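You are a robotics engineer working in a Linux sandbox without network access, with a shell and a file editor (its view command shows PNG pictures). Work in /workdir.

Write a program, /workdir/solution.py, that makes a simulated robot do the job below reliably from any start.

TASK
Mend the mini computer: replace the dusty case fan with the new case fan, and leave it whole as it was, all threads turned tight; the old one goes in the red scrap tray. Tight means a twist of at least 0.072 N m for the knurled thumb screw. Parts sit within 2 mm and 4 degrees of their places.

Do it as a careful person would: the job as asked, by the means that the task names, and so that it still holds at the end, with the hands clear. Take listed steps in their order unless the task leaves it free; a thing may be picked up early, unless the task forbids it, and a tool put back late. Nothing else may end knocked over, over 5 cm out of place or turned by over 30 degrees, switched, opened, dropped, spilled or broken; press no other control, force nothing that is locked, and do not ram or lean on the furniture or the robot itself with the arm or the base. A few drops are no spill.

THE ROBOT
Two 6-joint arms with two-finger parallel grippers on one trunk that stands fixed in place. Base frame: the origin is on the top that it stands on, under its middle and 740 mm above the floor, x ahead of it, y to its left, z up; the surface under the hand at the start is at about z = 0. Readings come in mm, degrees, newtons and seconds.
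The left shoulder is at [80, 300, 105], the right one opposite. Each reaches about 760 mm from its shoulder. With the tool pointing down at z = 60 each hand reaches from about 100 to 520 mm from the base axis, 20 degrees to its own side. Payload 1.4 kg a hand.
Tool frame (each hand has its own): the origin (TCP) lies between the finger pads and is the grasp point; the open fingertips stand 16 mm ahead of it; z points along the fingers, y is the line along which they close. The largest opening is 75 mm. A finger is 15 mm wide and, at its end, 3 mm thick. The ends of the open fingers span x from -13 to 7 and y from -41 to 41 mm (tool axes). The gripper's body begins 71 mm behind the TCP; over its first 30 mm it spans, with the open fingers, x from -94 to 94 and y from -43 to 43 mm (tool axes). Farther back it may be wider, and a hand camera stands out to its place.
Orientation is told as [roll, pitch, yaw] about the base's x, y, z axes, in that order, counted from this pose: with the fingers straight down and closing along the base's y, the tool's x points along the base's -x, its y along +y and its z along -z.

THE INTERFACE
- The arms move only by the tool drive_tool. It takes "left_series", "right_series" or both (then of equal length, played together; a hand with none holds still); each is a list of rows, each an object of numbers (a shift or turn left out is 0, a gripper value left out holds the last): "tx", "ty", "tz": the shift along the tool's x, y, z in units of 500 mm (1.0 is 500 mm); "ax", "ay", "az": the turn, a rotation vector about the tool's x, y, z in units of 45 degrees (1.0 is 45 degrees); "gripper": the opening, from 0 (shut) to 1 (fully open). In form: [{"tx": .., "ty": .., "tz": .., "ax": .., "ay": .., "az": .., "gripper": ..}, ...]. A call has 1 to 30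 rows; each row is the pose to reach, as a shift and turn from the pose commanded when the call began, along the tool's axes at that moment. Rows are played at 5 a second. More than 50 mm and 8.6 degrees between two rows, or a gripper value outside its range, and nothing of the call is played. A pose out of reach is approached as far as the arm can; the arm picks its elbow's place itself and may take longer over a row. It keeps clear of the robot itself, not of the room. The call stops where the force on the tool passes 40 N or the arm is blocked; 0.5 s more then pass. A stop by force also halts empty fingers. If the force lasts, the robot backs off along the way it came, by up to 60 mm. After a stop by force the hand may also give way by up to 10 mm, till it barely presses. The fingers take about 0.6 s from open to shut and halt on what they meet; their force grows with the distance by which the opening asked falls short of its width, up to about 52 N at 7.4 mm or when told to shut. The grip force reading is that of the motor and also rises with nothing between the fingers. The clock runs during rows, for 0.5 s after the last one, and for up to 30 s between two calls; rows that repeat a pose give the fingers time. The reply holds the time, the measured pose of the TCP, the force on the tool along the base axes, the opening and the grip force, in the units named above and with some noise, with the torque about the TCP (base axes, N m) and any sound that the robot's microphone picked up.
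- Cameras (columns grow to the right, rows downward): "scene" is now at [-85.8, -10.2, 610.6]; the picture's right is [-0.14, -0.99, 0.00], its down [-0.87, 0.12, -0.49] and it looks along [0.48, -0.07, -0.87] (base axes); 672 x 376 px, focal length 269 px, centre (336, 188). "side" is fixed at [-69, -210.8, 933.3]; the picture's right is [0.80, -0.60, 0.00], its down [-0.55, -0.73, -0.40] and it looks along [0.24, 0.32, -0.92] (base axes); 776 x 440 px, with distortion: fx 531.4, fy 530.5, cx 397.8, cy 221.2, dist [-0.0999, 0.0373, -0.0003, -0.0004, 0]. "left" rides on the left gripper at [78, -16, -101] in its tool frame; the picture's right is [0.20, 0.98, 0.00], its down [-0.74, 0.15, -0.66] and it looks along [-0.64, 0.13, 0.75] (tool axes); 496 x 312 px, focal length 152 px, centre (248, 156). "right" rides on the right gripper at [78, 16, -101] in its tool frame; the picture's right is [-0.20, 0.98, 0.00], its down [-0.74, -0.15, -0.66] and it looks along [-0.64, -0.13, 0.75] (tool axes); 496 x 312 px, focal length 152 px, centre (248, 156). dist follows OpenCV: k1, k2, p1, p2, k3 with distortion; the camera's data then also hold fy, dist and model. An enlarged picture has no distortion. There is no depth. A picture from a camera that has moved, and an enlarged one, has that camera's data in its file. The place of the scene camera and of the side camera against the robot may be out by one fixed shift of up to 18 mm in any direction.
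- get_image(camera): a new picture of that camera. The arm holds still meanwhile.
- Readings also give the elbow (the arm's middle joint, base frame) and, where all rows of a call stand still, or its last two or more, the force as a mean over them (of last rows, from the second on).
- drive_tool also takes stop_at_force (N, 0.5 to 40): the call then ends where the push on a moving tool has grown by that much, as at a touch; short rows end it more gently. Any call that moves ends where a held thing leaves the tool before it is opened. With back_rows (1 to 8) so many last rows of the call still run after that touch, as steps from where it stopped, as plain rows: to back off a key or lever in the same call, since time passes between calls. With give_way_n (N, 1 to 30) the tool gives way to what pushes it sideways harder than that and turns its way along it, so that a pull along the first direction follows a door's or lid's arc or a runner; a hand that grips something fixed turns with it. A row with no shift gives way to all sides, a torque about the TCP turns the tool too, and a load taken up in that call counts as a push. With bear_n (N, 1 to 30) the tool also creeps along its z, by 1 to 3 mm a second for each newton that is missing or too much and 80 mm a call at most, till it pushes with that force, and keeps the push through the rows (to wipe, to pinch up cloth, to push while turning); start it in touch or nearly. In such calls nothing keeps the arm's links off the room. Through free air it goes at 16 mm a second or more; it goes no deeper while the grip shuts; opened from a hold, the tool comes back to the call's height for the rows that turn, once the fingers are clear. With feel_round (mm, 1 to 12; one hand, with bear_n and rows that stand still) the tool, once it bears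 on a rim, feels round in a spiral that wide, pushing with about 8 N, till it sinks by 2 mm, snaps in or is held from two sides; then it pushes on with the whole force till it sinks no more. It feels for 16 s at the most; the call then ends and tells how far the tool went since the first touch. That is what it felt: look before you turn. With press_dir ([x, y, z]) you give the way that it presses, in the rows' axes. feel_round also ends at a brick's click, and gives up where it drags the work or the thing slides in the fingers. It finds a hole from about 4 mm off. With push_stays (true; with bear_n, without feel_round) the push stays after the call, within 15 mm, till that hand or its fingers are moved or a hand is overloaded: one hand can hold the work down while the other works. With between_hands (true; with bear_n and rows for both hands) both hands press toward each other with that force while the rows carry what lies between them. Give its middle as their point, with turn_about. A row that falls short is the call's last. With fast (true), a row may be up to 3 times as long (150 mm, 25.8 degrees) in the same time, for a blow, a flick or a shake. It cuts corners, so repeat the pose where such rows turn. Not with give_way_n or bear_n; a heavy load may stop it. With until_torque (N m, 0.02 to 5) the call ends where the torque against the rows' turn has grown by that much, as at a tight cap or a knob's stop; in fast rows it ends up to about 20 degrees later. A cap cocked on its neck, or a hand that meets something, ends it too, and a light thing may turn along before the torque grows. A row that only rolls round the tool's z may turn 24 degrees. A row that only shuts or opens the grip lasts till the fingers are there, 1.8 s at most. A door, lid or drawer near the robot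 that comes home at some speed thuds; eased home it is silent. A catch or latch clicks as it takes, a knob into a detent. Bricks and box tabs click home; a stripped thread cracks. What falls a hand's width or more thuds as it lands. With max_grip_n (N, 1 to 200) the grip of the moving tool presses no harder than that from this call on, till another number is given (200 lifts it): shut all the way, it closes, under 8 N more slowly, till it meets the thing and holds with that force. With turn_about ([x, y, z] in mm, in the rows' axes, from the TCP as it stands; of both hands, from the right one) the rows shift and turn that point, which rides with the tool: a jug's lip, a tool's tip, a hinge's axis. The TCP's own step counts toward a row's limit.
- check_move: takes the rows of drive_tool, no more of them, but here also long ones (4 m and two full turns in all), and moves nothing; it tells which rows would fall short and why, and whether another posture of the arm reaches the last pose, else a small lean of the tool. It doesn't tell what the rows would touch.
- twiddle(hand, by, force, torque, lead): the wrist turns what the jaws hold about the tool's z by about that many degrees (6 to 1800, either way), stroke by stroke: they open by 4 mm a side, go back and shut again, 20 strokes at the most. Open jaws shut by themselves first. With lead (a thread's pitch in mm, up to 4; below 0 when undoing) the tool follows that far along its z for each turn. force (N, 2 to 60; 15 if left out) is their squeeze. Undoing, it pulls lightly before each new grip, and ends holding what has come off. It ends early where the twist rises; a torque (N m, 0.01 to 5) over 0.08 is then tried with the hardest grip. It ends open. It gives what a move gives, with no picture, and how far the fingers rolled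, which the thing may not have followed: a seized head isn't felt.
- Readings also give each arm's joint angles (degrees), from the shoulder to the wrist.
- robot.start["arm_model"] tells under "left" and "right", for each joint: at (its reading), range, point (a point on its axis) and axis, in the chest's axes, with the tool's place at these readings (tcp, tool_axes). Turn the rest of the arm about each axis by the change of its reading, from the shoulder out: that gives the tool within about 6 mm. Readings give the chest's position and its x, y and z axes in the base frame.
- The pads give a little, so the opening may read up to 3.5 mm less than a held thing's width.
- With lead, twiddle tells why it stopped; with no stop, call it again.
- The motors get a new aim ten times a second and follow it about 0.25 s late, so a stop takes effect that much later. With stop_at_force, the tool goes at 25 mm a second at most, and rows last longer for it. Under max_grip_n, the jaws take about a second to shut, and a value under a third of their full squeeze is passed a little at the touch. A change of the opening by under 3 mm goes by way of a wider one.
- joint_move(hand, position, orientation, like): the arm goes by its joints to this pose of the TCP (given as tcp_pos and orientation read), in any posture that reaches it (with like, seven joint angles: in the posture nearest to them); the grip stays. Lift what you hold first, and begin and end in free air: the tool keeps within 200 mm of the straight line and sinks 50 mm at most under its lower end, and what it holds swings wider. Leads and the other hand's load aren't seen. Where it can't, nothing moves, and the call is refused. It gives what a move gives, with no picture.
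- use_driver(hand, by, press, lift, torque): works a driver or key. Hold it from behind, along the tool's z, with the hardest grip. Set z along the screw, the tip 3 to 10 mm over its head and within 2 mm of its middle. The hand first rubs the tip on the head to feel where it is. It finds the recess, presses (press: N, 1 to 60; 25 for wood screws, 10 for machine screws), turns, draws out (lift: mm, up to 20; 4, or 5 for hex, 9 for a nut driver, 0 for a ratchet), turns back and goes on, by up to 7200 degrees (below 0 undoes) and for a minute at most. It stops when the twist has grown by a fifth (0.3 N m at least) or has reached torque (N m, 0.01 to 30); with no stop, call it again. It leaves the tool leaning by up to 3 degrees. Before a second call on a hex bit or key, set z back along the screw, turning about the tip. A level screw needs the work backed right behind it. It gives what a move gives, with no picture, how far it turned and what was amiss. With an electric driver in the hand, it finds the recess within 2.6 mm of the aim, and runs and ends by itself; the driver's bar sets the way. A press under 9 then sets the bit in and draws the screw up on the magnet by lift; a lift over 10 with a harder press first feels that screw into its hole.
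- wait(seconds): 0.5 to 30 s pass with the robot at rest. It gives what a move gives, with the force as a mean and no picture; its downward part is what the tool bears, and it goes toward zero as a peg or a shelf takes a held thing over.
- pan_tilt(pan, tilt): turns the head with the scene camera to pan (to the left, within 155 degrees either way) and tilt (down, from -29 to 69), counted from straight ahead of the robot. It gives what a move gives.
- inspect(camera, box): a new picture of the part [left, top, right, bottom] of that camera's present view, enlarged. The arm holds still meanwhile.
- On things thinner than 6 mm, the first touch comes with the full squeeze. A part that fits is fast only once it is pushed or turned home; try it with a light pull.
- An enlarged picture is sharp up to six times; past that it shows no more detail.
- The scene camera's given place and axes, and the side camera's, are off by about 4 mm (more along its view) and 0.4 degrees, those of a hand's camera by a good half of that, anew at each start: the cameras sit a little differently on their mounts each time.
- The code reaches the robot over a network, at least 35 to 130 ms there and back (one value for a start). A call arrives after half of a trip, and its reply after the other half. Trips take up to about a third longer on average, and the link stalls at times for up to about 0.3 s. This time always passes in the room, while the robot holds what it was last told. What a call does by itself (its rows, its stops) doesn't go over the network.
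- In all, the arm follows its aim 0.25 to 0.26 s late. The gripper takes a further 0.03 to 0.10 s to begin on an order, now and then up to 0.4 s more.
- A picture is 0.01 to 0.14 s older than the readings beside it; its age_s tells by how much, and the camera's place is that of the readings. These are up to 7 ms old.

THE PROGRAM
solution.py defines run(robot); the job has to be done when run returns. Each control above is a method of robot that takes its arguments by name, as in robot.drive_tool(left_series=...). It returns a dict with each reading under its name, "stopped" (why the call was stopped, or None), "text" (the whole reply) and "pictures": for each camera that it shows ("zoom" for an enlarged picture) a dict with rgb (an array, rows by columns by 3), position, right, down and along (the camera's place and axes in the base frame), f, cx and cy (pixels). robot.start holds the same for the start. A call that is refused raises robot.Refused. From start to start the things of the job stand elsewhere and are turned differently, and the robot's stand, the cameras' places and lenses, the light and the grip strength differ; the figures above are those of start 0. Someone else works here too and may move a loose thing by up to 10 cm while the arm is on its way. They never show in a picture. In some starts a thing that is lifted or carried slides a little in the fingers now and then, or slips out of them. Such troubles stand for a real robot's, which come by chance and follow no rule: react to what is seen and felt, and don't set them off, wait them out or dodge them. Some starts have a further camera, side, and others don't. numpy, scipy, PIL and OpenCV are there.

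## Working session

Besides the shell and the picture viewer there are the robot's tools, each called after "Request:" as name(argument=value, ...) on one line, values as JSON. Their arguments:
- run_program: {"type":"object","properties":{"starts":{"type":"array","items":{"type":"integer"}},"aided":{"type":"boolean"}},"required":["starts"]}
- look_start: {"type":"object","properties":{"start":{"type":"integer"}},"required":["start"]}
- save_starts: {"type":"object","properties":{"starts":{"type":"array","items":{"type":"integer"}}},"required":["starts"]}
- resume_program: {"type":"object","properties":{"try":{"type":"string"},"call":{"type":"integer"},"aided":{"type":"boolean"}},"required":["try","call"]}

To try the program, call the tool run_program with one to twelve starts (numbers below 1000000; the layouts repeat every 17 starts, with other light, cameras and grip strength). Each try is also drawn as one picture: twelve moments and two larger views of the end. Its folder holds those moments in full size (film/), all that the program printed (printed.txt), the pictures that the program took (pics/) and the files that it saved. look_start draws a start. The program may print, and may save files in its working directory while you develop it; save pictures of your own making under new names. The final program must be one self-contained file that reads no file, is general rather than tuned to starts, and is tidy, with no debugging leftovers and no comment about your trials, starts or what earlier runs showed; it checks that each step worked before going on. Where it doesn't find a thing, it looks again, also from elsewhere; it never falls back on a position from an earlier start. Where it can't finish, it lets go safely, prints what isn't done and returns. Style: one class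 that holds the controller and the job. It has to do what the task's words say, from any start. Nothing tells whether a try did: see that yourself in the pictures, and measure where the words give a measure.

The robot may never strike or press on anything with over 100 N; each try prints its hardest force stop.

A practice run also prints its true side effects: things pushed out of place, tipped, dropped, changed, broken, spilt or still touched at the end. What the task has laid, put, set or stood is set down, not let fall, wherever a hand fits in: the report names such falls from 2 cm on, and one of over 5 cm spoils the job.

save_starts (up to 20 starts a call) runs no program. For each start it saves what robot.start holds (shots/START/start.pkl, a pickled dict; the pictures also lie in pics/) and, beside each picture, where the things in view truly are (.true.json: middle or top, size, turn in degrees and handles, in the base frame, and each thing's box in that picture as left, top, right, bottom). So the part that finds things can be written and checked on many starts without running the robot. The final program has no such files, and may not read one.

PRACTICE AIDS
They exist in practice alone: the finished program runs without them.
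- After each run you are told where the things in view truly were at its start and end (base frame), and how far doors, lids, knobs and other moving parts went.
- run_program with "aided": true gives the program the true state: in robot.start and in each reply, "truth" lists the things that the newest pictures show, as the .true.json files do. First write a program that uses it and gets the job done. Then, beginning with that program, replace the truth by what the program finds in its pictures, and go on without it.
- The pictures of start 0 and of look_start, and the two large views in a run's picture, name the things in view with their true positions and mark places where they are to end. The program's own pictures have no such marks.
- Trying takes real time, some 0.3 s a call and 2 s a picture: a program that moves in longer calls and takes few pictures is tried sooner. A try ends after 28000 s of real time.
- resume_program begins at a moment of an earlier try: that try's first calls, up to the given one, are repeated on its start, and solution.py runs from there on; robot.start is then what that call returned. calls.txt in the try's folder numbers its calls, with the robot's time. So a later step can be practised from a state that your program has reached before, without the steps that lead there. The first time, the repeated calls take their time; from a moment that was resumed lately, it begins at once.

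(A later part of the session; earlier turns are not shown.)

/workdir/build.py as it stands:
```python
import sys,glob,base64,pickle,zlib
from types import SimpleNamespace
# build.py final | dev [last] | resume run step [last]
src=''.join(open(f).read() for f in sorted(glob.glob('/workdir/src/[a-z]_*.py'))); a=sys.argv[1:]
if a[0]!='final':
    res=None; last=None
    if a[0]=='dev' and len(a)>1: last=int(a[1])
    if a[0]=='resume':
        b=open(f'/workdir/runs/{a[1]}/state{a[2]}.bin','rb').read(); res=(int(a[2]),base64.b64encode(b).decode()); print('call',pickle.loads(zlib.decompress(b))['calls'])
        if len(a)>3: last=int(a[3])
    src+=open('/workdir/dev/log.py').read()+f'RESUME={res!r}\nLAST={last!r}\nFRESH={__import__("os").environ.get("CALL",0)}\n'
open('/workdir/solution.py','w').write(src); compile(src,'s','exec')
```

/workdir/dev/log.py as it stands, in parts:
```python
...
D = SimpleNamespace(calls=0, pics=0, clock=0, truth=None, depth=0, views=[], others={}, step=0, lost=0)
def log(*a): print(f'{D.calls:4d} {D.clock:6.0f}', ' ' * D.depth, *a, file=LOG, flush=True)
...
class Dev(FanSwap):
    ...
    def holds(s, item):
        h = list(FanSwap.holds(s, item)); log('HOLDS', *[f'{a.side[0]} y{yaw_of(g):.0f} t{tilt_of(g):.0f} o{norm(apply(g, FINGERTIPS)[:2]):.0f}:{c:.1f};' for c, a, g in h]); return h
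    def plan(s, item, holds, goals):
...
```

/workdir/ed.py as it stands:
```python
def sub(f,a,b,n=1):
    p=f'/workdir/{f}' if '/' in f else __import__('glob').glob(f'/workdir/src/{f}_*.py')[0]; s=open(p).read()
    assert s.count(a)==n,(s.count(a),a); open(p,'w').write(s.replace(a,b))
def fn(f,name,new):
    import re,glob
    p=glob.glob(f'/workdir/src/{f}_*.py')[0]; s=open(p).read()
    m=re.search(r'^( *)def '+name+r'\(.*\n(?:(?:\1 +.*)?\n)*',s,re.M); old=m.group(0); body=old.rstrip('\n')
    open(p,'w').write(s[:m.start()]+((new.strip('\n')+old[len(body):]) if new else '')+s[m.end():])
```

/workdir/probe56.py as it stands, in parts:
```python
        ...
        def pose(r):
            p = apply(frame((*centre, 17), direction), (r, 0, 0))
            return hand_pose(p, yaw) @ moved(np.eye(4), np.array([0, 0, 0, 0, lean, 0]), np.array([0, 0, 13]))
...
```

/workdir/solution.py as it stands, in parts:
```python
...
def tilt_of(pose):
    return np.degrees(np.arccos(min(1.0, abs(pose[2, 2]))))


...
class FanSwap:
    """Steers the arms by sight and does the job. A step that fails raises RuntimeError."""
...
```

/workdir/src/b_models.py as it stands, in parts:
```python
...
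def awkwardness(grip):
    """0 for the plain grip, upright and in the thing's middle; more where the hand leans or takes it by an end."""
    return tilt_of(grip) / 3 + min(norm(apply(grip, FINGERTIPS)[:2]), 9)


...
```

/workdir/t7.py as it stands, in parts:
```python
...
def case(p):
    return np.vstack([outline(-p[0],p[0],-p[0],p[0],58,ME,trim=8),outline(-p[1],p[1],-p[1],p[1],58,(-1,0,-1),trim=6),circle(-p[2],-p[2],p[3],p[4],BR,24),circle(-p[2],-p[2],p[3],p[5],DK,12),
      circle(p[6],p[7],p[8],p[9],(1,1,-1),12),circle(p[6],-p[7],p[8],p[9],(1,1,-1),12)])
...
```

```bash
cd /workdir && cp final_053.py solution.py; V=1 ./L 058_start92/ | cut -c1-210 | head -90
```

```text
 555 0 STEP 6 fit the new fan
 555 0 BUILD_IN new fan 
 555 0 SURVEY 
 556 0 fit 556 scene lid r9 share 0.99 hits 449/648 (300.1,346.1,-1.4 y-0.0 t0.0) d [0.1 0. -0.1 0. -0. -0.] 0.3s
 557 0 fit 557 scene computer r9 share 0.93 hits 390/420 (247.4,137.0,0.6 y2.7 t0.2) d [0. 0. -0. -0. 0.2 -0.] 0.2s
 557 0 learn [-12.95 -12.2 -6.61 0.29 -0.24 2.34] [247.57 137.04 2.66]
 558 0 fit 558 scene scrap tray r9 share 0.99 hits 116/236 (226.4,-62.5,8.4 y2.1 t1.9) d [-4. 2.7 5.5 -0.4 1.8 -0.3] 0.2s
 559 0 fit 559 scene new fan r9 share 0.06 hits 10/272 (23.0,157.2,0.9 y51.2 t1.8) d [-0.6 15.1 0.9 -0.1 0.1 -0.7] 0.3s
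 560 0 fit 560 scene new fan r24 share 0.08 hits 14/180 (26.9,102.3,0.9 y49.1 t2.5) d [3.3 -39.8 0.9 0.8 0. -2.8] 0.6s
 560 0 SEARCH new fan 
 562 0 fit 562 scene new fan r110 share 0.72 hits 129/272 (-0.7,62.5,0.1 y-35.6 t2.0) d [-24.2 -79.5 0.1 0.4 2. -35.6] 0.4s
 562 0 fit 562 scene new fan r110 share 0.69 hits 125/272 (-3.0,60.3,13.4 y-35.9 t5.0) d [-26.5 -81.8 -12.6 -5. 1.3 -35.9] 0.4s
 562 0 fit 562 scene new fan r110 share 0.59 hits 106/180 (104.0,66.3,42.3 y-0.7 t3.6) d [80.4 -75.7 -9.7 -3.5 -0.5 -0.7] 0.3s
 562 0 fit 562 scene new fan r110 share 0.57 hits 102/180 (108.1,68.9,32.4 y0.9 t6.0) d [84.6 -73.2 -2.6 -22.9 -3.3 0.] 0.3s
 562 0 fit 562 scene new fan r110 share 0.64 hits 115/272 (-5.6,58.0,26.8 y-36.0 t11.6) d [-29.1 -84. -8.2 15.5 -6.2 -35.4] 0.3s
 562 0 fit 562 scene new fan r110 share 0.53 hits 95/272 (-8.4,60.3,27.8 y-29.9 t21.3) d [-32. -81.7 -7.2 -5. -5.9 -29.7] 0.4s
 562 0 fit 562 scene new fan r110 share 0.57 hits 103/272 (-3.2,57.3,31.2 y-37.0 t22.3) d [-26.8 -84.8 -3.8 6.2 4.5 -36.7] 0.4s
 563 0 fit 563 scene new fan r20 share 0.73 hits 131/272 (0.4,63.4,-3.4 y-35.7 t3.5) d [1.1 0.9 -3.5 2.4 -3. -0.2] 0.6s
 563 0 fit 563 scene dusty fan r20 share 0.65 hits 122/280 (0.1,63.2,-1.7 y-35.8 t3.7) d [0.8 0.6 -1.8 2.4 -3.3 -0.2] 0.5s
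 564 0 fit 564 scene new fan r110 share 0.29 hits 52/180 (-120.7,43.5,-0.2 y1.0 t18.4) d [55.7 -98.6 -0.2 -13.7 12.2 -0.5] 0.6s
 564 0 fit 564 scene new fan r110 share 0.29 hits 53/180 (-121.3,42.9,26.4 y1.0 t18.2) d [55.1 -99.2 0.4 -13.1 12.6 -0.5] 0.6s
 564 0 fit 564 scene new fan r110 share 0.29 hits 53/180 (-121.9,42.1,52.7 y1.2 t18.7) d [54.6 -100. 0.7 -12.9 13.4 -0.4] 0.6s
 565 0 fit 565 scene new fan r20 share 0.29 hits 53/180 (-122.0,42.8,50.6 y2.0 t25.0) d [-0.1 0.7 -2.1 2. 9. -1.] 0.6s
 565 0 fit 565 scene dusty fan r20 share 0.29 hits 55/188 (-122.1,42.8,54.2 y2.0 t25.8) d [-0.2 0.7 1.5 2.6 10.1 -1.2] 0.6s
 566 0 fit 566 scene new fan r110 share 0.50 hits 90/180 (118.6,8.6,8.5 y0.5 t11.5) d [95.1 66.6 8.5 0.7 -11.5 0.4] 0.3s
 566 0 fit 566 scene new fan r110 share 0.53 hits 96/272 (103.8,17.7,35.8 y0.3 t11.7) d [80.2 75.6 9.8 0.7 11.6 0.3] 0.3s
 566 0 fit 566 scene new fan r110 share 0.55 hits 100/272 (-7.7,56.7,37.3 y-34.4 t13.3) d [-31.3 114.7 -14.7 -12.6 4.8 -34.3] 0.3s
 567 0 fit 567 scene new fan r20 share 0.72 hits 129/272 (-0.5,62.4,0.9 y-35.8 t0.5) d [7.2 5.7 -36.4 10.8 -8.1 -1.3] 0.3s
 567 0 fit 567 scene dusty fan r20 share 0.64 hits 121/280 (-0.8,62.2,2.4 y-35.8 t0.5) d [6.9 5.4 -34.9 10.4 -7.8 -1.3] 0.3s
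 568 0 fit 568 scene new fan r110 share 0.37 hits 66/272 (26.2,292.9,-4.1 y1.0 t10.5) d [2.6 -49.1 -4.1 -9. 5.4 0.6] 0.3s
 568 0 fit 568 scene new fan r110 share 0.37 hits 67/272 (21.6,278.9,23.7 y-0.0 t14.3) d [-1.9 -63.1 -2.3 -14.1 2.4 -0.3] 0.3s
 568 0 fit 568 scene new fan r110 share 0.34 hits 58/272 (136.5,397.6,53.8 y-8.1 t9.9) d [112.9 55.5 1.8 -9.2 -3.7 -7.8] 0.3s
 569 0 fit 569 scene new fan r20 share 0.34 hits 61/272 (18.5,269.8,43.0 y-2.0 t20.9) d [-3.1 -9.1 19.3 -6.8 -3.7 -0.7] 0.3s
 569 0 fit 569 scene dusty fan r20 share 0.32 hits 60/280 (22.6,281.4,19.2 y-0.7 t15.7) d [0.9 2.5 -4.5 -1.7 -1.7 -0.2] 0.3s
 570 0 fit 570 scene new fan r110 share 0.71 hits 127/180 (230.1,150.3,2.0 y2.8 t1.6) d [6.5 8.2 2. 0.6 1.5 2.8] 0.3s
 570 0 fit 570 scene new fan r110 share 0.69 hits 124/180 (224.1,147.4,12.2 y2.5 t3.2) d [0.6 5.4 -13.8 -1.4 2.8 2.5] 0.3s
 570 0 fit 570 scene new fan r110 share 0.57 hits 103/180 (199.2,139.7,53.9 y4.0 t9.2) d [-24.3 -2.4 1.9 2.1 8.9 4.1] 0.3s
 571 0 fit 571 scene new fan r20 share 0.60 hits 107/180 (228.1,149.0,3.7 y0.7 t7.6) d [-2. -1.2 1.7 -4. -8.3 -1.9] 0.3s
 571 0 fit 571 scene dusty fan r20 share 0.56 hits 105/188 (234.9,152.3,-6.6 y2.8 t0.9) d [4.8 2. -8.6 -0.3 -0.6 0.] 0.3s
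 572 0 fit 572 scene new fan r110 share 0.28 hits 50/180 (-111.2,-161.9,-0.5 y2.1 t2.2) d [65.2 -104. -0.5 -2.1 0.5 2.1] 0.4s
 572 0 fit 572 scene new fan r110 share 0.29 hits 52/180 (-121.4,42.8,26.0 y1.3 t19.7) d [55.1 100.8 0. -13.6 14.3 -0.4] 0.4s
 572 0 fit 572 scene new fan r110 share 0.28 hits 50/180 (-121.9,42.0,52.6 y1.3 t19.4) d [54.6 100. 0.6 -13.6 13.9 -0.4] 0.4s
 573 0 fit 573 scene new fan r20 share 0.29 hits 51/180 (-121.7,43.0,36.8 y2.0 t23.9) d [-0.4 0.2 10.8 1.9 6.5 -0.8] 0.3s
 573 0 fit 573 scene dusty fan r20 share 0.29 hits 54/188 (-121.3,42.4,19.9 y1.9 t22.5) d [0.1 -0.5 -6.2 -2.3 1.7 0.1] 0.3s
 574 0 fit 574 scene new fan r110 share 0.29 hits 52/180 (-133.2,398.8,-0.8 y2.1 t2.8) d [43.2 56.8 -0.8 -2.8 -0.2 2.1] 0.3s
 574 0 fit 574 scene new fan r110 share 0.30 hits 54/272 (-289.5,438.5,23.1 y5.4 t9.0) d [-113.1 96.4 -2.9 -8.6 2.7 5.1] 0.3s
 574 0 fit 574 scene new fan r110 share 0.29 hits 52/272 (-172.4,314.7,52.7 y2.2 t1.1) d [4. -27.3 0.7 -1.1 -0.3 2.2] 0.3s
 575 0 fit 575 scene new fan r20 share 0.30 hits 55/272 (-290.0,439.7,21.3 y5.9 t10.9) d [-0.5 1.2 -1.7 -1.9 0.4 0.4] 0.3s
 575 0 fit 575 scene dusty fan r20 share 0.29 hits 54/188 (-289.5,441.2,18.4 y6.3 t12.4) d [0.1 2.7 -4.7 -3.4 0.6 0.7] 0.3s
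 576 0 fit 576 scene new fan r110 share 0.50 hits 90/272 (234.6,-63.9,-6.1 y2.1 t6.3) d [11. -6. -6.1 -1.3 6.2 2.1] 0.4s
 576 0 fit 576 scene new fan r110 share 0.48 hits 87/180 (236.5,-61.3,20.7 y4.1 t5.1) d [12.9 -3.4 -5.3 3.2 4. 4.2] 0.3s
 576 0 fit 576 scene new fan r110 share 0.43 hits 78/272 (198.5,-60.0,51.2 y1.1 t3.0) d [-25.1 -2. -0.8 -2.7 -1.1 1.1] 0.3s
 577 0 fit 577 scene new fan r20 share 0.77 hits 139/180 (231.1,-64.5,3.4 y2.2 t0.2) d [-3.5 -0.6 9.5 1.2 -6.2 0.1] 0.3s
 577 0 fit 577 scene dusty fan r20 share 0.97 hits 183/188 (230.8,-64.3,3.9 y2.3 t0.0) d [-3.8 -0.4 10. 1.5 -6.2 0.2] 0.3s
 578 0 fit 578 scene new fan r110 share 0.62 hits 112/272 (306.9,351.0,-4.7 y-2.3 t8.5) d [83.3 9. -4.7 -3.7 7.6 -2.5] 0.3s
 578 0 fit 578 scene new fan r110 share 0.54 hits 97/272 (289.1,336.2,19.5 y-0.4 t12.0) d [65.6 -5.8 -6.5 -8.1 8.8 -1.] 0.3s
 578 0 fit 578 scene new fan r110 share 0.44 hits 78/272 (266.2,316.5,48.8 y-0.5 t1.7) d [42.6 -25.6 -3.2 -1.6 -0.6 -0.5] 0.3s
 579 0 fit 579 scene new fan r20 share 0.59 hits 107/180 (326.4,372.7,-36.0 y3.5 t9.2) d [19.5 21.7 -31.2 9. 0.2 5.8] 0.3s
 579 0 fit 579 scene dusty fan r20 share 0.62 hits 116/188 (314.7,358.4,-12.7 y0.5 t0.8) d [7.8 7.3 -8. 4.4 -7.2 2.9] 0.3s
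 580 0 fit 580 scene new fan r110 share 0.33 hits 60/272 (52.4,-374.2,-0.3 y4.5 t10.9) d [28.8 -116.3 -0.3 1.3 10.8 4.6] 0.3s
 580 0 fit 580 scene new fan r110 share 0.36 hits 64/272 (41.2,-219.3,22.2 y-0.6 t13.0) d [17.6 38.6 -3.8 -5.5 11.8 -1.1] 0.3s
 580 0 fit 580 scene new fan r110 share 0.31 hits 56/272 (50.1,-245.8,48.8 y1.2 t7.6) d [26.6 12.1 -3.2 3.5 -6.7 1.] 0.3s
 581 0 fit 581 scene new fan r20 share 0.29 hits 53/272 (59.6,-221.3,15.1 y-0.3 t14.1) d [18.5 -2. -7. -2.7 -0.3 0.4] 0.3s
 581 0 fit 581 scene dusty fan r20 share 0.30 hits 57/280 (61.3,-223.1,9.5 y0.1 t11.4) d [20.2 -3.8 -12.6 -1.7 -2.9 1.] 0.3s
 582 0 fit 582 scene new fan r110 share 0.24 hits 43/272 (55.4,435.3,-0.3 y-12.3 t0.8) d [31.9 -106.7 -0.3 0.8 -0.1 -12.3] 0.3s
 582 0 fit 582 scene new fan r110 share 0.27 hits 49/272 (130.4,472.2,29.1 y0.8 t3.1) d [106.8 -69.9 3.1 -1.2 2.8 0.8] 0.3s
 582 0 fit 582 scene new fan r110 share 0.25 hits 45/272 (138.9,463.0,49.3 y-19.7 t5.3) d [115.3 -79.1 -2.7 -4.2 -3.3 -19.5] 0.3s
 583 0 fit 583 scene new fan r20 share 0.29 hits 53/272 (152.8,483.2,15.9 y1.7 t1.1) d [22.5 11. -13.2 0.1 -2.9 1.] 0.3s
 583 0 fit 583 scene dusty fan r20 share 0.25 hits 47/280 (154.3,460.3,15.0 y1.3 t2.7) d [23.9 -11.9 -14.1 -0.9 -1.1 0.6] 0.3s
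 584 0 fit 584 scene new fan r110 share 0.28 hits 51/180 (-109.0,-213.4,-0.4 y2.3 t1.2) d [67.4 44.6 -0.4 1.1 -0.4 2.3] 0.5s
 584 0 fit 584 scene new fan r110 share 0.28 hits 50/180 (-109.9,-204.4,26.8 y2.3 t1.9) d [66.5 53.6 0.8 1.8 -0.6 2.3] 0.4s
 584 0 fit 584 scene new fan r110 share 0.27 hits 49/180 (-110.9,-197.0,54.0 y2.2 t2.5) d [65.5 61. 2. -2.5 -0.2 2.2] 0.4s
 585 0 fit 585 scene new fan r20 share 0.29 hits 53/272 (-107.5,-218.5,-14.9 y2.4 t6.9) d [1.6 -5.1 -14.4 5.8 0.3 0.1] 0.4s
 585 0 fit 585 scene dusty fan r20 share 0.29 hits 54/188 (-109.4,-211.4,7.8 y2.2 t1.2) d [-0.4 2. 8.3 -2.2 -0. -0.] 0.4s
 586 0 fit 586 scene new fan r110 share 0.29 hits 52/272 (-188.4,515.3,-1.3 y2.2 t1.1) d [-12. -26.7 -1.3 -1.1 -0.1 2.2] 0.5s
 586 0 fit 586 scene new fan r110 share 0.29 hits 52/180 (-233.1,484.5,26.5 y2.6 t3.0) d [-56.7 -57.6 0.5 -3. 0.2 2.6] 0.5s
 586 0 fit 586 scene new fan r110 share 0.29 hits 53/272 (-179.1,472.4,50.5 y2.7 t3.6) d [-2.6 -69.6 -1.5 -3.6 0.5 2.7] 0.5s
 587 0 fit 587 scene new fan r20 share 0.29 hits 53/272 (-178.5,471.3,51.9 y2.9 t5.6) d [0.5 -1.1 1.4 -1.9 0.1 0.2] 0.4s
 587 0 fit 587 scene dusty fan r20 share 0.28 hits 53/188 (-176.9,465.6,50.2 y2.9 t4.6) d [2.1 -6.8 -0.3 -0.9 0. 0.2] 0.5s
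 588 0 fit 588 scene new fan r110 share 0.28 hits 51/272 (119.9,-374.0,-1.2 y0.1 t11.6) d [-103.7 -116. -1.2 9.2 -7.1 -0.4] 0.4s
 588 0 fit 588 scene new fan r110 share 0.21 hits 38/272 (119.8,-355.8,25.1 y-9.5 t5.7) d [-103.8 -97.9 -0.9 1.1 5.6 -9.5] 0.4s
 588 0 fit 588 scene new fan r110 share 0.20 hits 36/272 (110.6,-339.4,50.1 y-9.0 t6.3) d [-112.9 -81.5 -1.9 4.7 4.2 -8.8] 0.4s
 589 0 fit 589 scene new fan r20 share 0.31 hits 55/272 (92.4,-371.3,-0.6 y15.9 t26.9) d [-27.5 2.7 0.5 -1.2 -19.6 13.2] 0.5s
 589 0 fit 589 scene dusty fan r20 share 0.30 hits 56/280 (92.4,-371.3,-0.7 y16.0 t26.9) d [-27.5 2.6 0.5 -1.2 -19.6 13.2] 0.3s
 590 0 fit 590 scene new fan r110 share 0.51 hits 93/180 (296.1,602.3,-0.1 y0.6 t2.6) d [72.5 60.2 -0.1 -2.3 -1.1 0.6] 0.5s
 590 0 fit 590 scene new fan r110 share 0.52 hits 94/272 (228.1,575.3,27.1 y1.6 t1.0) d [4.6 33.2 1.1 0.6 -0.7 1.6] 0.5s
 590 0 fit 590 scene new fan r110 share 0.51 hits 92/272 (215.9,554.4,47.6 y4.1 t3.0) d [-7.7 12.4 -4.4 -2.4 1.9 4.] 0.5s
 591 0 fit 591 scene new fan r20 share 0.46 hits 83/272 (231.2,580.1,22.6 y4.0 t2.1) d [3.1 4.8 -4.5 0.4 2.6 2.5] 0.5s
 591 0 fit 591 scene dusty fan r20 share 0.44 hits 82/280 (230.8,579.4,23.4 y3.9 t2.0) d [2.6 4.1 -3.8 0.2 2.4 2.4] 0.5s
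 592 0 misfit -> [262.88,26.83]
```

```bash
cd /workdir && grep -n "HOLDS\|check" runs/058_start92/log.txt | cut -c1-170 | head -16; ls runs/058_start92/v059[12]*
```

```text
91: 593      0   . check (row 21: the arm would meet the robot's body; short by 85.0 mm and 11.0 degrees; no clear  23
92: 594      0   . check (row 21: the arm would meet the robot's body; short by 69.0 mm and 8.0 degrees; no clear p 23
93: 595      0   . check (row 21: the arm would meet the robot's body; short by 53.0 mm and 6.0 degrees; no clear p 23
94: 596      0   . check (row 21: the arm would meet the robot's body; short by 12.0 mm and 2.0 degrees; another po 23
95: 597      0   . check (row 22: the arm would meet the robot's body; short by 87.0 mm and 11.0 degrees; another p 23
96: 598      0   . check (row 22: the arm would meet the robot's body; short by 72.0 mm and 10.0 degrees; another p 23
97: 599      0   . check (row 22: the arm would meet the robot's body; short by 75.0 mm and 10.0 degrees; another p 24
98: 600      0   . check (row 22: the arm would meet the robot's body; short by 63.0 mm and 8.0 degrees; another po 24
99: 601      0   . check (row 22: the arm would meet the robot's body; short by 50.0 mm and 6.0 degrees; another po 24
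100: 602      0   . check (row 21: the arm would meet the robot's body; short by 61.0 mm and 12.0 degrees; no clear  23
101: 603      0   . check (row 21: the arm would meet the robot's body; short by 73.0 mm and 19.0 degrees; no clear  23
102: 604      0   . check (row 21: the arm would meet the robot's body; short by 77.0 mm and 19.0 degrees; no clear  23
103: 606      0   . check (row 18: the arm would meet the robot's body; short by 8.0 mm and 3.0 degrees; no clear po 23
104: 607      0   . check (row 23: the arm would meet the robot's body; short by 17.0 mm and 9.0 degrees; no clear p 23
105: 608      0   . check (row 21: the arm would meet the robot's body; short by 80.0 mm and 17.0 degrees; no clear  23
106: 609      0   . check (row 24: the arm would meet the robot's body; short by 22.0 mm and 2.0 degrees; no clear p 24
runs/058_start92/v0591.png
runs/058_start92/v0592.png
```

View /workdir/runs/058_start92/v0592.png

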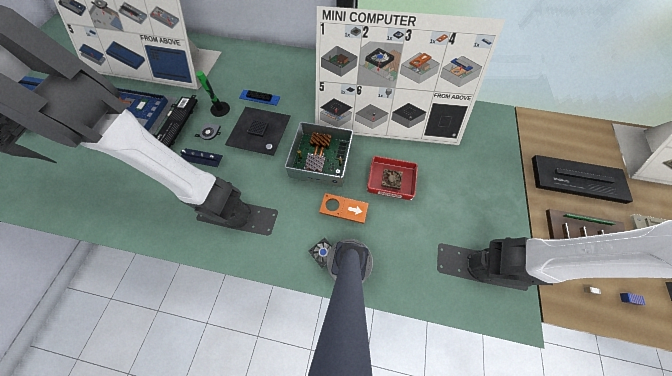

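```bash
cd /workdir && python - <<'E'
from ed import *
sub('dev/log.py','''        h = list(FanSwap.holds(s, item)); log(''','''        grips = item.grips
        if FORCE and D.step in (6, 7, 8) and not s.tried and not (abs(s.case.pose[1, 3] + 70) < 25):
            lean = np.random.default_rng(D.calls).choice([0, 0, 20, 20, 35])
            item.grips = [g for g in grips if awkwardness(g) - tilt_of(g) / 3 > 1 and abs(tilt_of(g) - lean) < 1]
        h = list(FanSwap.holds(s, item)); item.grips = grips; log(''')
sub('./build.py',"FRESH={__import__(\"os\").environ.get(\"CALL\",0)}\\n","FRESH={__import__(\"os\").environ.get(\"CALL\",0)}\\nFORCE={__import__(\"os\").environ.get(\"FORCE\",0)}\\n")
E
FORCE=1 python build.py dev && tail -4 solution.py && python smoke.py 3 | tail -3
```

```text
RESUME=None
LAST=None
FRESH=0
FORCE=1
The thumb screw bears 0.00 N m.
Done.
```

Request:
run_program(starts=[200,77,79,89,91,93,58,65], aided=true)

```text
start 200: the program ran to its end; ended at 1349 s after 855 calls; force stops 0; side effects: none; picture: runs/059_start200/film.png
truly, at the start (base frame, mm): new case fan middle [108.0, 90.0, 5.0], turned -23.0 degrees; mini computer lid middle [265.0, -70.0, 63.0], turned -90.0 degrees; knurled thumb screw middle [206.0, -129.0, 63.0], turned -90.0 degrees; scrap top [240.0, -270.0, 4.0], turned -90.0 degrees; green cross screwdriver middle [381.0, 285.0, 70.0], turned -90.0 degrees; screwdriver foot middle [380.0, 285.0, 20.0], turned -90.0 degrees; red scrap tray middle [240.0, -270.0, 15.0], turned -90.0 degrees; netbook blower middle [288.0, 280.0, 4.0], turned -90.0 degrees; flat netbook battery middle [290.0, 392.0, 17.0], turned 0.0 degrees; screw rail middle [200.0, 265.0, 9.0], turned -90.0 degrees;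 mini computer middle [265.0, -70.0, 29.0], turned -90.0 degrees; leaflet middle [467.0, -61.0, 133.0], turned -91.0 degrees; leaflet middle [539.0, 600.0, 133.0], turned -90.0 degrees; blue netbook middle [285.0, 600.0, 13.0], turned -90.0 degrees; nickel contact plate middle [167.0, -690.0, 15.0], turned -90.0 degrees
truly, at the end (base frame, mm): new case fan middle [244.0, -60.0, 25.0], turned 1.0 degrees; mini computer lid middle [265.0, -71.0, 63.0], turned -90.0 degrees; knurled thumb screw middle [207.0, -130.0, 63.0], turned 36.0 degrees; dusty case fan middle [239.0, -270.0, 9.0], turned -90.0 degrees; scrap top [240.0, -270.0, 4.0], turned -90.0 degrees; nickel contact plate middle [167.0, -690.0, 15.0], turned -90.0 degrees; nickel contact plate middle [167.0, -730.0, 15.0], turned -90.0 degrees; nickel contact plate middle [167.0, -770.0, 15.0], turned -90.0 degrees; slotted parts block middle [182.0, -750.0, 7.0], turned -90.0 degrees; green guard board middle [222.0, -750.0, 15.0], turned -90.0 degrees; blue netbook middle [285.0, 600.0, 13.0], turned -90.0 degrees; black pack lid middle [345.0, -760.0, 14.0], turned -90.0 degrees; flat netbook battery middle [290.0, 392.0, 17.0], turned 0.0 degrees; screw rail middle [200.0, 265.0, 9.0], turned -90.0 degrees; red scrap tray middle [240.0, -270.0, 15.0], turned -90.0 degrees
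The thumb screw bears 0.19 N m.
Done.

start 77: the program ran to its end; ended at 1522 s after 1075 calls; force stops 0; side effects: none; picture: runs/059_start77/film.png
truly, at the start (base frame, mm): new case fan middle [204.0, 158.0, 5.0], turned -32.0 degrees; mini computer lid middle [265.0, 30.0, 63.0], turned -90.0 degrees; knurled thumb screw middle [206.0, -29.0, 63.0], turned -90.0 degrees; scrap top [240.0, -170.0, 4.0], turned -90.0 degrees; green cross screwdriver middle [381.0, 385.0, 70.0], turned -90.0 degrees; screwdriver foot middle [380.0, 385.0, 20.0], turned -90.0 degrees; netbook blower middle [288.0, 380.0, 4.0], turned -90.0 degrees; red scrap tray middle [240.0, -170.0, 15.0], turned -90.0 degrees; screw rail middle [200.0, 365.0, 9.0], turned -90.0 degrees; flat netbook battery middle [290.0, 492.0, 17.0], turned 0.0 degrees; battery rest middle [290.0, 485.0, 6.0], turned 0.0 degrees; leaflet middle [466.0, -4.0, 133.0], turned -86.0 degrees; mini computer middle [265.0, 30.0, 29.0], turned -90.0 degrees; black pack lid middle [345.0, -660.0, 14.0], turned -90.0 degrees; nickel contact plate middle [167.0, -590.0, 15.0], turned -90.0 degrees; green guard board middle [222.0, -650.0, 15.0], turned -90.0 degrees
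truly, at the end (base frame, mm): new case fan middle [243.0, 44.0, 25.0], turned 90.0 degrees; mini computer lid middle [264.0, 32.0, 63.0], turned -91.0 degrees; knurled thumb screw middle [205.0, -27.0, 63.0], turned 36.0 degrees; dusty case fan middle [239.0, -170.0, 9.0], turned -90.0 degrees; scrap top [240.0, -170.0, 4.0], turned -90.0 degrees; nickel contact plate middle [167.0, -630.0, 15.0], turned -90.0 degrees; nickel contact plate middle [167.0, -590.0, 15.0], turned -90.0 degrees; nickel contact plate middle [167.0, -670.0, 15.0], turned -90.0 degrees; slotted parts block middle [182.0, -650.0, 7.0], turned -90.0 degrees; green guard board middle [222.0, -650.0, 15.0], turned -90.0 degrees; blue netbook middle [285.0, 700.0, 13.0], turned -90.0 degrees; black pack lid middle [345.0, -660.0, 14.0], turned -90.0 degrees; flat netbook battery middle [290.0, 492.0, 17.0], turned 0.0 degrees; battery rest middle [290.0, 485.0, 6.0], turned 0.0 degrees; screw rail middle [200.0, 365.0, 9.0], turned -90.0 degrees; netbook blower middle [288.0, 380.0, 4.0], turned -90.0 degrees
Trouble: the air duct is not where it was.
The thumb screw bears 0.23 N m.
Done.

start 79: the program ran to its end; ended at 1637 s after 1139 calls; force stops 0; side effects: none; picture: runs/059_start79/film.png
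truly, at the start (base frame, mm): new case fan middle [137.0, 56.0, 5.0], turned 31.0 degrees; mini computer lid middle [265.0, 30.0, 63.0], turned -90.0 degrees; knurled thumb screw middle [206.0, -29.0, 63.0], turned -90.0 degrees; scrap top [240.0, -170.0, 4.0], turned -90.0 degrees; green cross screwdriver middle [381.0, 385.0, 70.0], turned -90.0 degrees; screwdriver foot middle [380.0, 385.0, 20.0], turned -90.0 degrees; netbook blower middle [288.0, 380.0, 4.0], turned -90.0 degrees; red scrap tray middle [240.0, -170.0, 15.0], turned -90.0 degrees; leaflet middle [487.0, 67.0, 133.0], turned -90.0 degrees; screw rail middle [200.0, 365.0, 9.0], turned -90.0 degrees; flat netbook battery middle [290.0, 492.0, 17.0], turned 0.0 degrees; mini computer middle [265.0, 30.0, 29.0], turned -90.0 degrees; black pack lid middle [345.0, -660.0, 14.0], turned -90.0 degrees; nickel contact plate middle [167.0, -590.0, 15.0], turned -90.0 degrees; green guard board middle [222.0, -650.0, 15.0], turned -90.0 degrees; nickel contact plate middle [167.0, -630.0, 15.0], turned -90.0 degrees
truly, at the end (base frame, mm): new case fan middle [242.0, 43.0, 25.0], turned 90.0 degrees; mini computer lid middle [264.0, 31.0, 63.0], turned -90.0 degrees; knurled thumb screw middle [205.0, -28.0, 63.0], turned 51.0 degrees; dusty case fan middle [240.0, -169.0, 9.0], turned -90.0 degrees; scrap top [240.0, -170.0, 4.0], turned -90.0 degrees; nickel contact plate middle [167.0, -630.0, 15.0], turned -90.0 degrees; nickel contact plate middle [167.0, -670.0, 15.0], turned -90.0 degrees; nickel contact plate middle [167.0, -590.0, 15.0], turned -90.0 degrees; slotted parts block middle [182.0, -650.0, 7.0], turned -90.0 degrees; green guard board middle [222.0, -650.0, 15.0], turned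 -90.0 degrees; blue netbook middle [285.0, 700.0, 13.0], turned -90.0 degrees; black pack lid middle [345.0, -660.0, 14.0], turned -90.0 degrees; flat netbook battery middle [290.0, 492.0, 17.0], turned 0.0 degrees; screw rail middle [200.0, 365.0, 9.0], turned -90.0 degrees; netbook blower middle [288.0, 380.0, 4.0], turned -90.0 degrees; green cross screwdriver middle [381.0, 385.0, 70.0], turned -90.0 degrees
The thumb screw bears 0.21 N m.
Done.

start 89: the program ran to its end; ended at 1570 s after 1205 calls; force stops 0; side effects: none; picture: runs/059_start89/film.png
truly, at the start (base frame, mm): new case fan middle [72.0, 106.0, 5.0], turned -40.0 degrees; mini computer lid middle [265.0, 30.0, 63.0], turned -90.0 degrees; knurled thumb screw middle [206.0, -29.0, 63.0], turned -90.0 degrees; scrap top [240.0, -170.0, 4.0], turned -90.0 degrees; green cross screwdriver middle [381.0, 385.0, 70.0], turned -90.0 degrees; screwdriver foot middle [380.0, 385.0, 20.0], turned -90.0 degrees; netbook blower middle [288.0, 380.0, 4.0], turned -90.0 degrees; red scrap tray middle [240.0, -170.0, 15.0], turned -90.0 degrees; screw rail middle [200.0, 365.0, 9.0], turned -90.0 degrees; flat netbook battery middle [290.0, 492.0, 17.0], turned 0.0 degrees; battery rest middle [290.0, 485.0, 6.0], turned 0.0 degrees; leaflet middle [465.0, -29.0, 133.0], turned -91.0 degrees; mini computer middle [265.0, 30.0, 29.0], turned -90.0 degrees; black pack lid middle [345.0, -660.0, 14.0], turned -90.0 degrees; slotted parts block middle [182.0, -650.0, 7.0], turned -90.0 degrees; leaflet middle [539.0, 700.0, 133.0], turned -90.0 degrees
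truly, at the end (base frame, mm): new case fan middle [243.0, 42.0, 25.0], turned -1.0 degrees; mini computer lid middle [264.0, 30.0, 63.0], turned -91.0 degrees; knurled thumb screw middle [205.0, -29.0, 63.0], turned 42.0 degrees; dusty case fan middle [240.0, -170.0, 9.0], turned -90.0 degrees; scrap top [240.0, -170.0, 4.0], turned -90.0 degrees; nickel contact plate middle [167.0, -630.0, 15.0], turned -90.0 degrees; nickel contact plate middle [167.0, -670.0, 15.0], turned -90.0 degrees; nickel contact plate middle [167.0, -590.0, 15.0], turned -90.0 degrees; slotted parts block middle [182.0, -650.0, 7.0], turned -90.0 degrees; green guard board middle [222.0, -650.0, 15.0], turned -90.0 degrees; blue netbook middle [285.0, 700.0, 13.0], turned -90.0 degrees; flat netbook battery middle [290.0, 492.0, 17.0], turned 0.0 degrees; battery rest middle [290.0, 485.0, 6.0], turned 0.0 degrees; black pack lid middle [345.0, -660.0, 14.0], turned -90.0 degrees; screw rail middle [200.0, 365.0, 9.0], turned -90.0 degrees; netbook blower middle [288.0, 380.0, 4.0], turned -90.0 degrees
Trouble: the thumb screw does not hang upright in the lid.
The thumb screw bears 0.20 N m.
Done.

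start 91: the program ran to its end; ended at 1417 s after 1038 calls; force stops 0; side effects: none; picture: runs/059_start91/film.png
truly, at the start (base frame, mm): new case fan middle [233.0, 140.0, 5.0], turned -137.0 degrees; mini computer lid middle [265.0, -20.0, 63.0], turned -90.0 degrees; knurled thumb screw middle [206.0, -79.0, 63.0], turned -90.0 degrees; scrap top [240.0, -220.0, 4.0], turned -90.0 degrees; green cross screwdriver middle [381.0, 335.0, 70.0], turned -90.0 degrees; netbook blower middle [288.0, 330.0, 4.0], turned -90.0 degrees; screwdriver foot middle [380.0, 335.0, 20.0], turned -90.0 degrees; silver cross screw middle [200.0, 329.0, 18.0], turned -90.0 degrees; red scrap tray middle [240.0, -220.0, 15.0], turned -90.0 degrees; screw rail middle [200.0, 315.0, 9.0], turned -90.0 degrees; silver cross screw middle [200.0, 357.0, 18.0], turned -90.0 degrees; flat netbook battery middle [290.0, 442.0, 17.0], turned 0.0 degrees; leaflet middle [464.0, -39.0, 133.0], turned -89.0 degrees; mini computer middle [265.0, -20.0, 29.0], turned -90.0 degrees; blue netbook middle [285.0, 650.0, 13.0], turned -90.0 degrees; nickel contact plate middle [167.0, -640.0, 15.0], turned -90.0 degrees
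truly, at the end (base frame, mm): new case fan middle [245.0, -9.0, 25.0], turned -179.0 degrees; mini computer lid middle [267.0, -21.0, 63.0], turned -89.0 degrees; knurled thumb screw middle [209.0, -81.0, 63.0], turned 44.0 degrees; dusty case fan middle [241.0, -220.0, 9.0], turned -90.0 degrees; scrap top [240.0, -220.0, 4.0], turned -90.0 degrees; nickel contact plate middle [167.0, -640.0, 15.0], turned -90.0 degrees; nickel contact plate middle [167.0, -680.0, 15.0], turned -90.0 degrees; nickel contact plate middle [167.0, -720.0, 15.0], turned -90.0 degrees; slotted parts block middle [182.0, -700.0, 7.0], turned -90.0 degrees; green guard board middle [222.0, -700.0, 15.0], turned -90.0 degrees; blue netbook middle [285.0, 650.0, 13.0], turned -90.0 degrees; black pack lid middle [345.0, -710.0, 14.0], turned -90.0 degrees; flat netbook battery middle [290.0, 442.0, 17.0], turned 0.0 degrees; silver cross screw middle [200.0, 357.0, 18.0], turned -90.0 degrees; silver cross screw middle [200.0, 329.0, 18.0], turned -90.0 degrees; screw rail middle [200.0, 315.0, 9.0], turned -90.0 degrees
Trouble: the air duct has slipped out of the fingers.
Trouble: the drive bridge does not come up freely.
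The thumb screw bears 0.25 N m.
Done.

start 93: the program ran to its end; ended at 1538 s after 1123 calls; force stops 0; side effects: none; picture: runs/059_start93/film.png
truly, at the start (base frame, mm): new case fan middle [111.0, 14.0, 5.0], turned 134.0 degrees; mini computer lid middle [265.0, 80.0, 63.0], turned -90.0 degrees; knurled thumb screw middle [206.0, 21.0, 63.0], turned -90.0 degrees; scrap top [240.0, -120.0, 4.0], turned -90.0 degrees; green cross screwdriver middle [381.0, 435.0, 70.0], turned -90.0 degrees; silver cross screw middle [200.0, 373.0, 18.0], turned -90.0 degrees; netbook blower middle [288.0, 430.0, 4.0], turned -90.0 degrees; silver cross screw middle [200.0, 401.0, 18.0], turned -90.0 degrees; screwdriver foot middle [380.0, 435.0, 20.0], turned -90.0 degrees; screw rail middle [200.0, 415.0, 9.0], turned -90.0 degrees; silver cross screw middle [200.0, 429.0, 18.0], turned -90.0 degrees; silver cross screw middle [200.0, 457.0, 18.0], turned -90.0 degrees; mini computer middle [265.0, 80.0, 29.0], turned -90.0 degrees; flat netbook battery middle [290.0, 542.0, 17.0], turned 0.0 degrees; red scrap tray middle [240.0, -120.0, 15.0], turned -90.0 degrees; battery rest middle [290.0, 535.0, 6.0], turned 0.0 degrees
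truly, at the end (base frame, mm): new case fan middle [242.0, 93.0, 25.0], turned 180.0 degrees; mini computer lid middle [265.0, 81.0, 63.0], turned -90.0 degrees; knurled thumb screw middle [205.0, 21.0, 63.0], turned 16.0 degrees; dusty case fan middle [240.0, -119.0, 9.0], turned -90.0 degrees; scrap top [240.0, -120.0, 4.0], turned -90.0 degrees; nickel contact plate middle [167.0, -620.0, 15.0], turned -90.0 degrees; nickel contact plate middle [167.0, -580.0, 15.0], turned -90.0 degrees; nickel contact plate middle [167.0, -540.0, 15.0], turned -90.0 degrees; slotted parts block middle [182.0, -600.0, 7.0], turned -90.0 degrees; green guard board middle [222.0, -600.0, 15.0], turned -90.0 degrees; silver cross screw middle [200.0, 457.0, 18.0], turned -90.0 degrees; silver cross screw middle [200.0, 429.0, 18.0], turned -90.0 degrees; flat netbook battery middle [290.0, 542.0, 17.0], turned 0.0 degrees; battery rest middle [290.0, 535.0, 6.0], turned 0.0 degrees; screw rail middle [200.0, 415.0, 9.0], turned -90.0 degrees; silver cross screw middle [200.0, 401.0, 18.0], turned -90.0 degrees
The thumb screw bears 0.20 N m.
Done.

start 58: the program ran to its end; ended at 1450 s after 1263 calls; force stops 0; side effects: none; picture: runs/059_start58/film.png
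truly, at the start (base frame, mm): new case fan middle [24.0, 137.0, 5.0], turned 52.0 degrees; mini computer lid middle [265.0, 130.0, 63.0], turned -90.0 degrees; knurled thumb screw middle [206.0, 71.0, 63.0], turned -90.0 degrees; scrap top [240.0, -70.0, 4.0], turned -90.0 degrees; green cross screwdriver middle [381.0, 485.0, 70.0], turned -90.0 degrees; leaflet middle [471.0, -30.0, 133.0], turned -85.0 degrees; screwdriver foot middle [380.0, 485.0, 20.0], turned -90.0 degrees; mini computer middle [265.0, 130.0, 29.0], turned -90.0 degrees; netbook blower middle [288.0, 480.0, 4.0], turned -90.0 degrees; red scrap tray middle [240.0, -70.0, 15.0], turned -90.0 degrees; screw rail middle [200.0, 465.0, 9.0], turned -90.0 degrees; flat netbook battery middle [290.0, 592.0, 17.0], turned 0.0 degrees; battery rest middle [290.0, 585.0, 6.0], turned 0.0 degrees; black pack lid middle [345.0, -560.0, 14.0], turned -90.0 degrees; nickel contact plate middle [167.0, -490.0, 15.0], turned -90.0 degrees; green guard board middle [222.0, -550.0, 15.0], turned -90.0 degrees
truly, at the end (base frame, mm): new case fan middle [243.0, 142.0, 25.0], turned 180.0 degrees; mini computer lid middle [265.0, 130.0, 63.0], turned -90.0 degrees; knurled thumb screw middle [206.0, 71.0, 63.0], turned 32.0 degrees; dusty case fan middle [241.0, -73.0, 9.0], turned -90.0 degrees; scrap top [240.0, -70.0, 4.0], turned -90.0 degrees; nickel contact plate middle [167.0, -570.0, 15.0], turned -90.0 degrees; nickel contact plate middle [167.0, -530.0, 15.0], turned -90.0 degrees; slotted parts block middle [182.0, -550.0, 7.0], turned -90.0 degrees; nickel contact plate middle [167.0, -490.0, 15.0], turned -90.0 degrees; screw rail middle [200.0, 465.0, 9.0], turned -90.0 degrees; green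 guard board middle [222.0, -550.0, 15.0], turned -90.0 degrees; flat netbook battery middle [290.0, 592.0, 17.0], turned 0.0 degrees; battery rest middle [290.0, 585.0, 6.0], turned 0.0 degrees; netbook blower middle [288.0, 480.0, 4.0], turned -90.0 degrees; blue netbook middle [285.0, 800.0, 13.0], turned -90.0 degrees; green cross screwdriver middle [381.0, 485.0, 70.0], turned -90.0 degrees
The thumb screw bears 0.22 N m.
Done.

start 65: the program ran to its end; ended at 1561 s after 1159 calls; force stops 0; side effects: none; picture: runs/059_start65/film.png
truly, at the start (base frame, mm): new case fan middle [143.0, 201.0, 5.0], turned 112.0 degrees; mini computer lid middle [215.0, -20.0, 63.0], turned -90.0 degrees; knurled thumb screw middle [156.0, -79.0, 63.0], turned -90.0 degrees; scrap top [190.0, -220.0, 4.0], turned -90.0 degrees; green cross screwdriver middle [331.0, 335.0, 70.0], turned -90.0 degrees; screwdriver foot middle [330.0, 335.0, 20.0], turned -90.0 degrees; red scrap tray middle [190.0, -220.0, 15.0], turned -90.0 degrees; netbook blower middle [238.0, 330.0, 4.0], turned -90.0 degrees; flat netbook battery middle [240.0, 442.0, 17.0], turned 0.0 degrees; leaflet middle [410.0, -73.0, 133.0], turned -89.0 degrees; screw rail middle [150.0, 315.0, 9.0], turned -90.0 degrees; mini computer middle [215.0, -20.0, 29.0], turned -90.0 degrees; leaflet middle [489.0, 650.0, 133.0], turned -90.0 degrees; blue netbook middle [235.0, 650.0, 13.0], turned -90.0 degrees; nickel contact plate middle [117.0, -640.0, 15.0], turned -90.0 degrees; black pack lid middle [295.0, -710.0, 14.0], turned -90.0 degrees
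truly, at the end (base frame, mm): new case fan middle [192.0, -9.0, 25.0], turned 91.0 degrees; mini computer lid middle [215.0, -21.0, 63.0], turned -90.0 degrees; knurled thumb screw middle [156.0, -81.0, 63.0], turned 62.0 degrees; dusty case fan middle [190.0, -220.0, 9.0], turned -90.0 degrees; scrap top [190.0, -220.0, 4.0], turned -90.0 degrees; nickel contact plate middle [117.0, -640.0, 15.0], turned -90.0 degrees; nickel contact plate middle [117.0, -680.0, 15.0], turned -90.0 degrees; nickel contact plate middle [117.0, -720.0, 15.0], turned -90.0 degrees; slotted parts block middle [132.0, -700.0, 7.0], turned -90.0 degrees; green guard board middle [172.0, -700.0, 15.0], turned -90.0 degrees; blue netbook middle [235.0, 650.0, 13.0], turned -90.0 degrees; flat netbook battery middle [240.0, 442.0, 17.0], turned 0.0 degrees; black pack lid middle [295.0, -710.0, 14.0], turned -90.0 degrees; screw rail middle [150.0, 315.0, 9.0], turned -90.0 degrees; netbook blower middle [238.0, 330.0, 4.0], turned -90.0 degrees; green cross screwdriver middle [331.0, 335.0, 70.0], turned -90.0 degrees
The thumb screw bears 0.21 N m.
Done.
```

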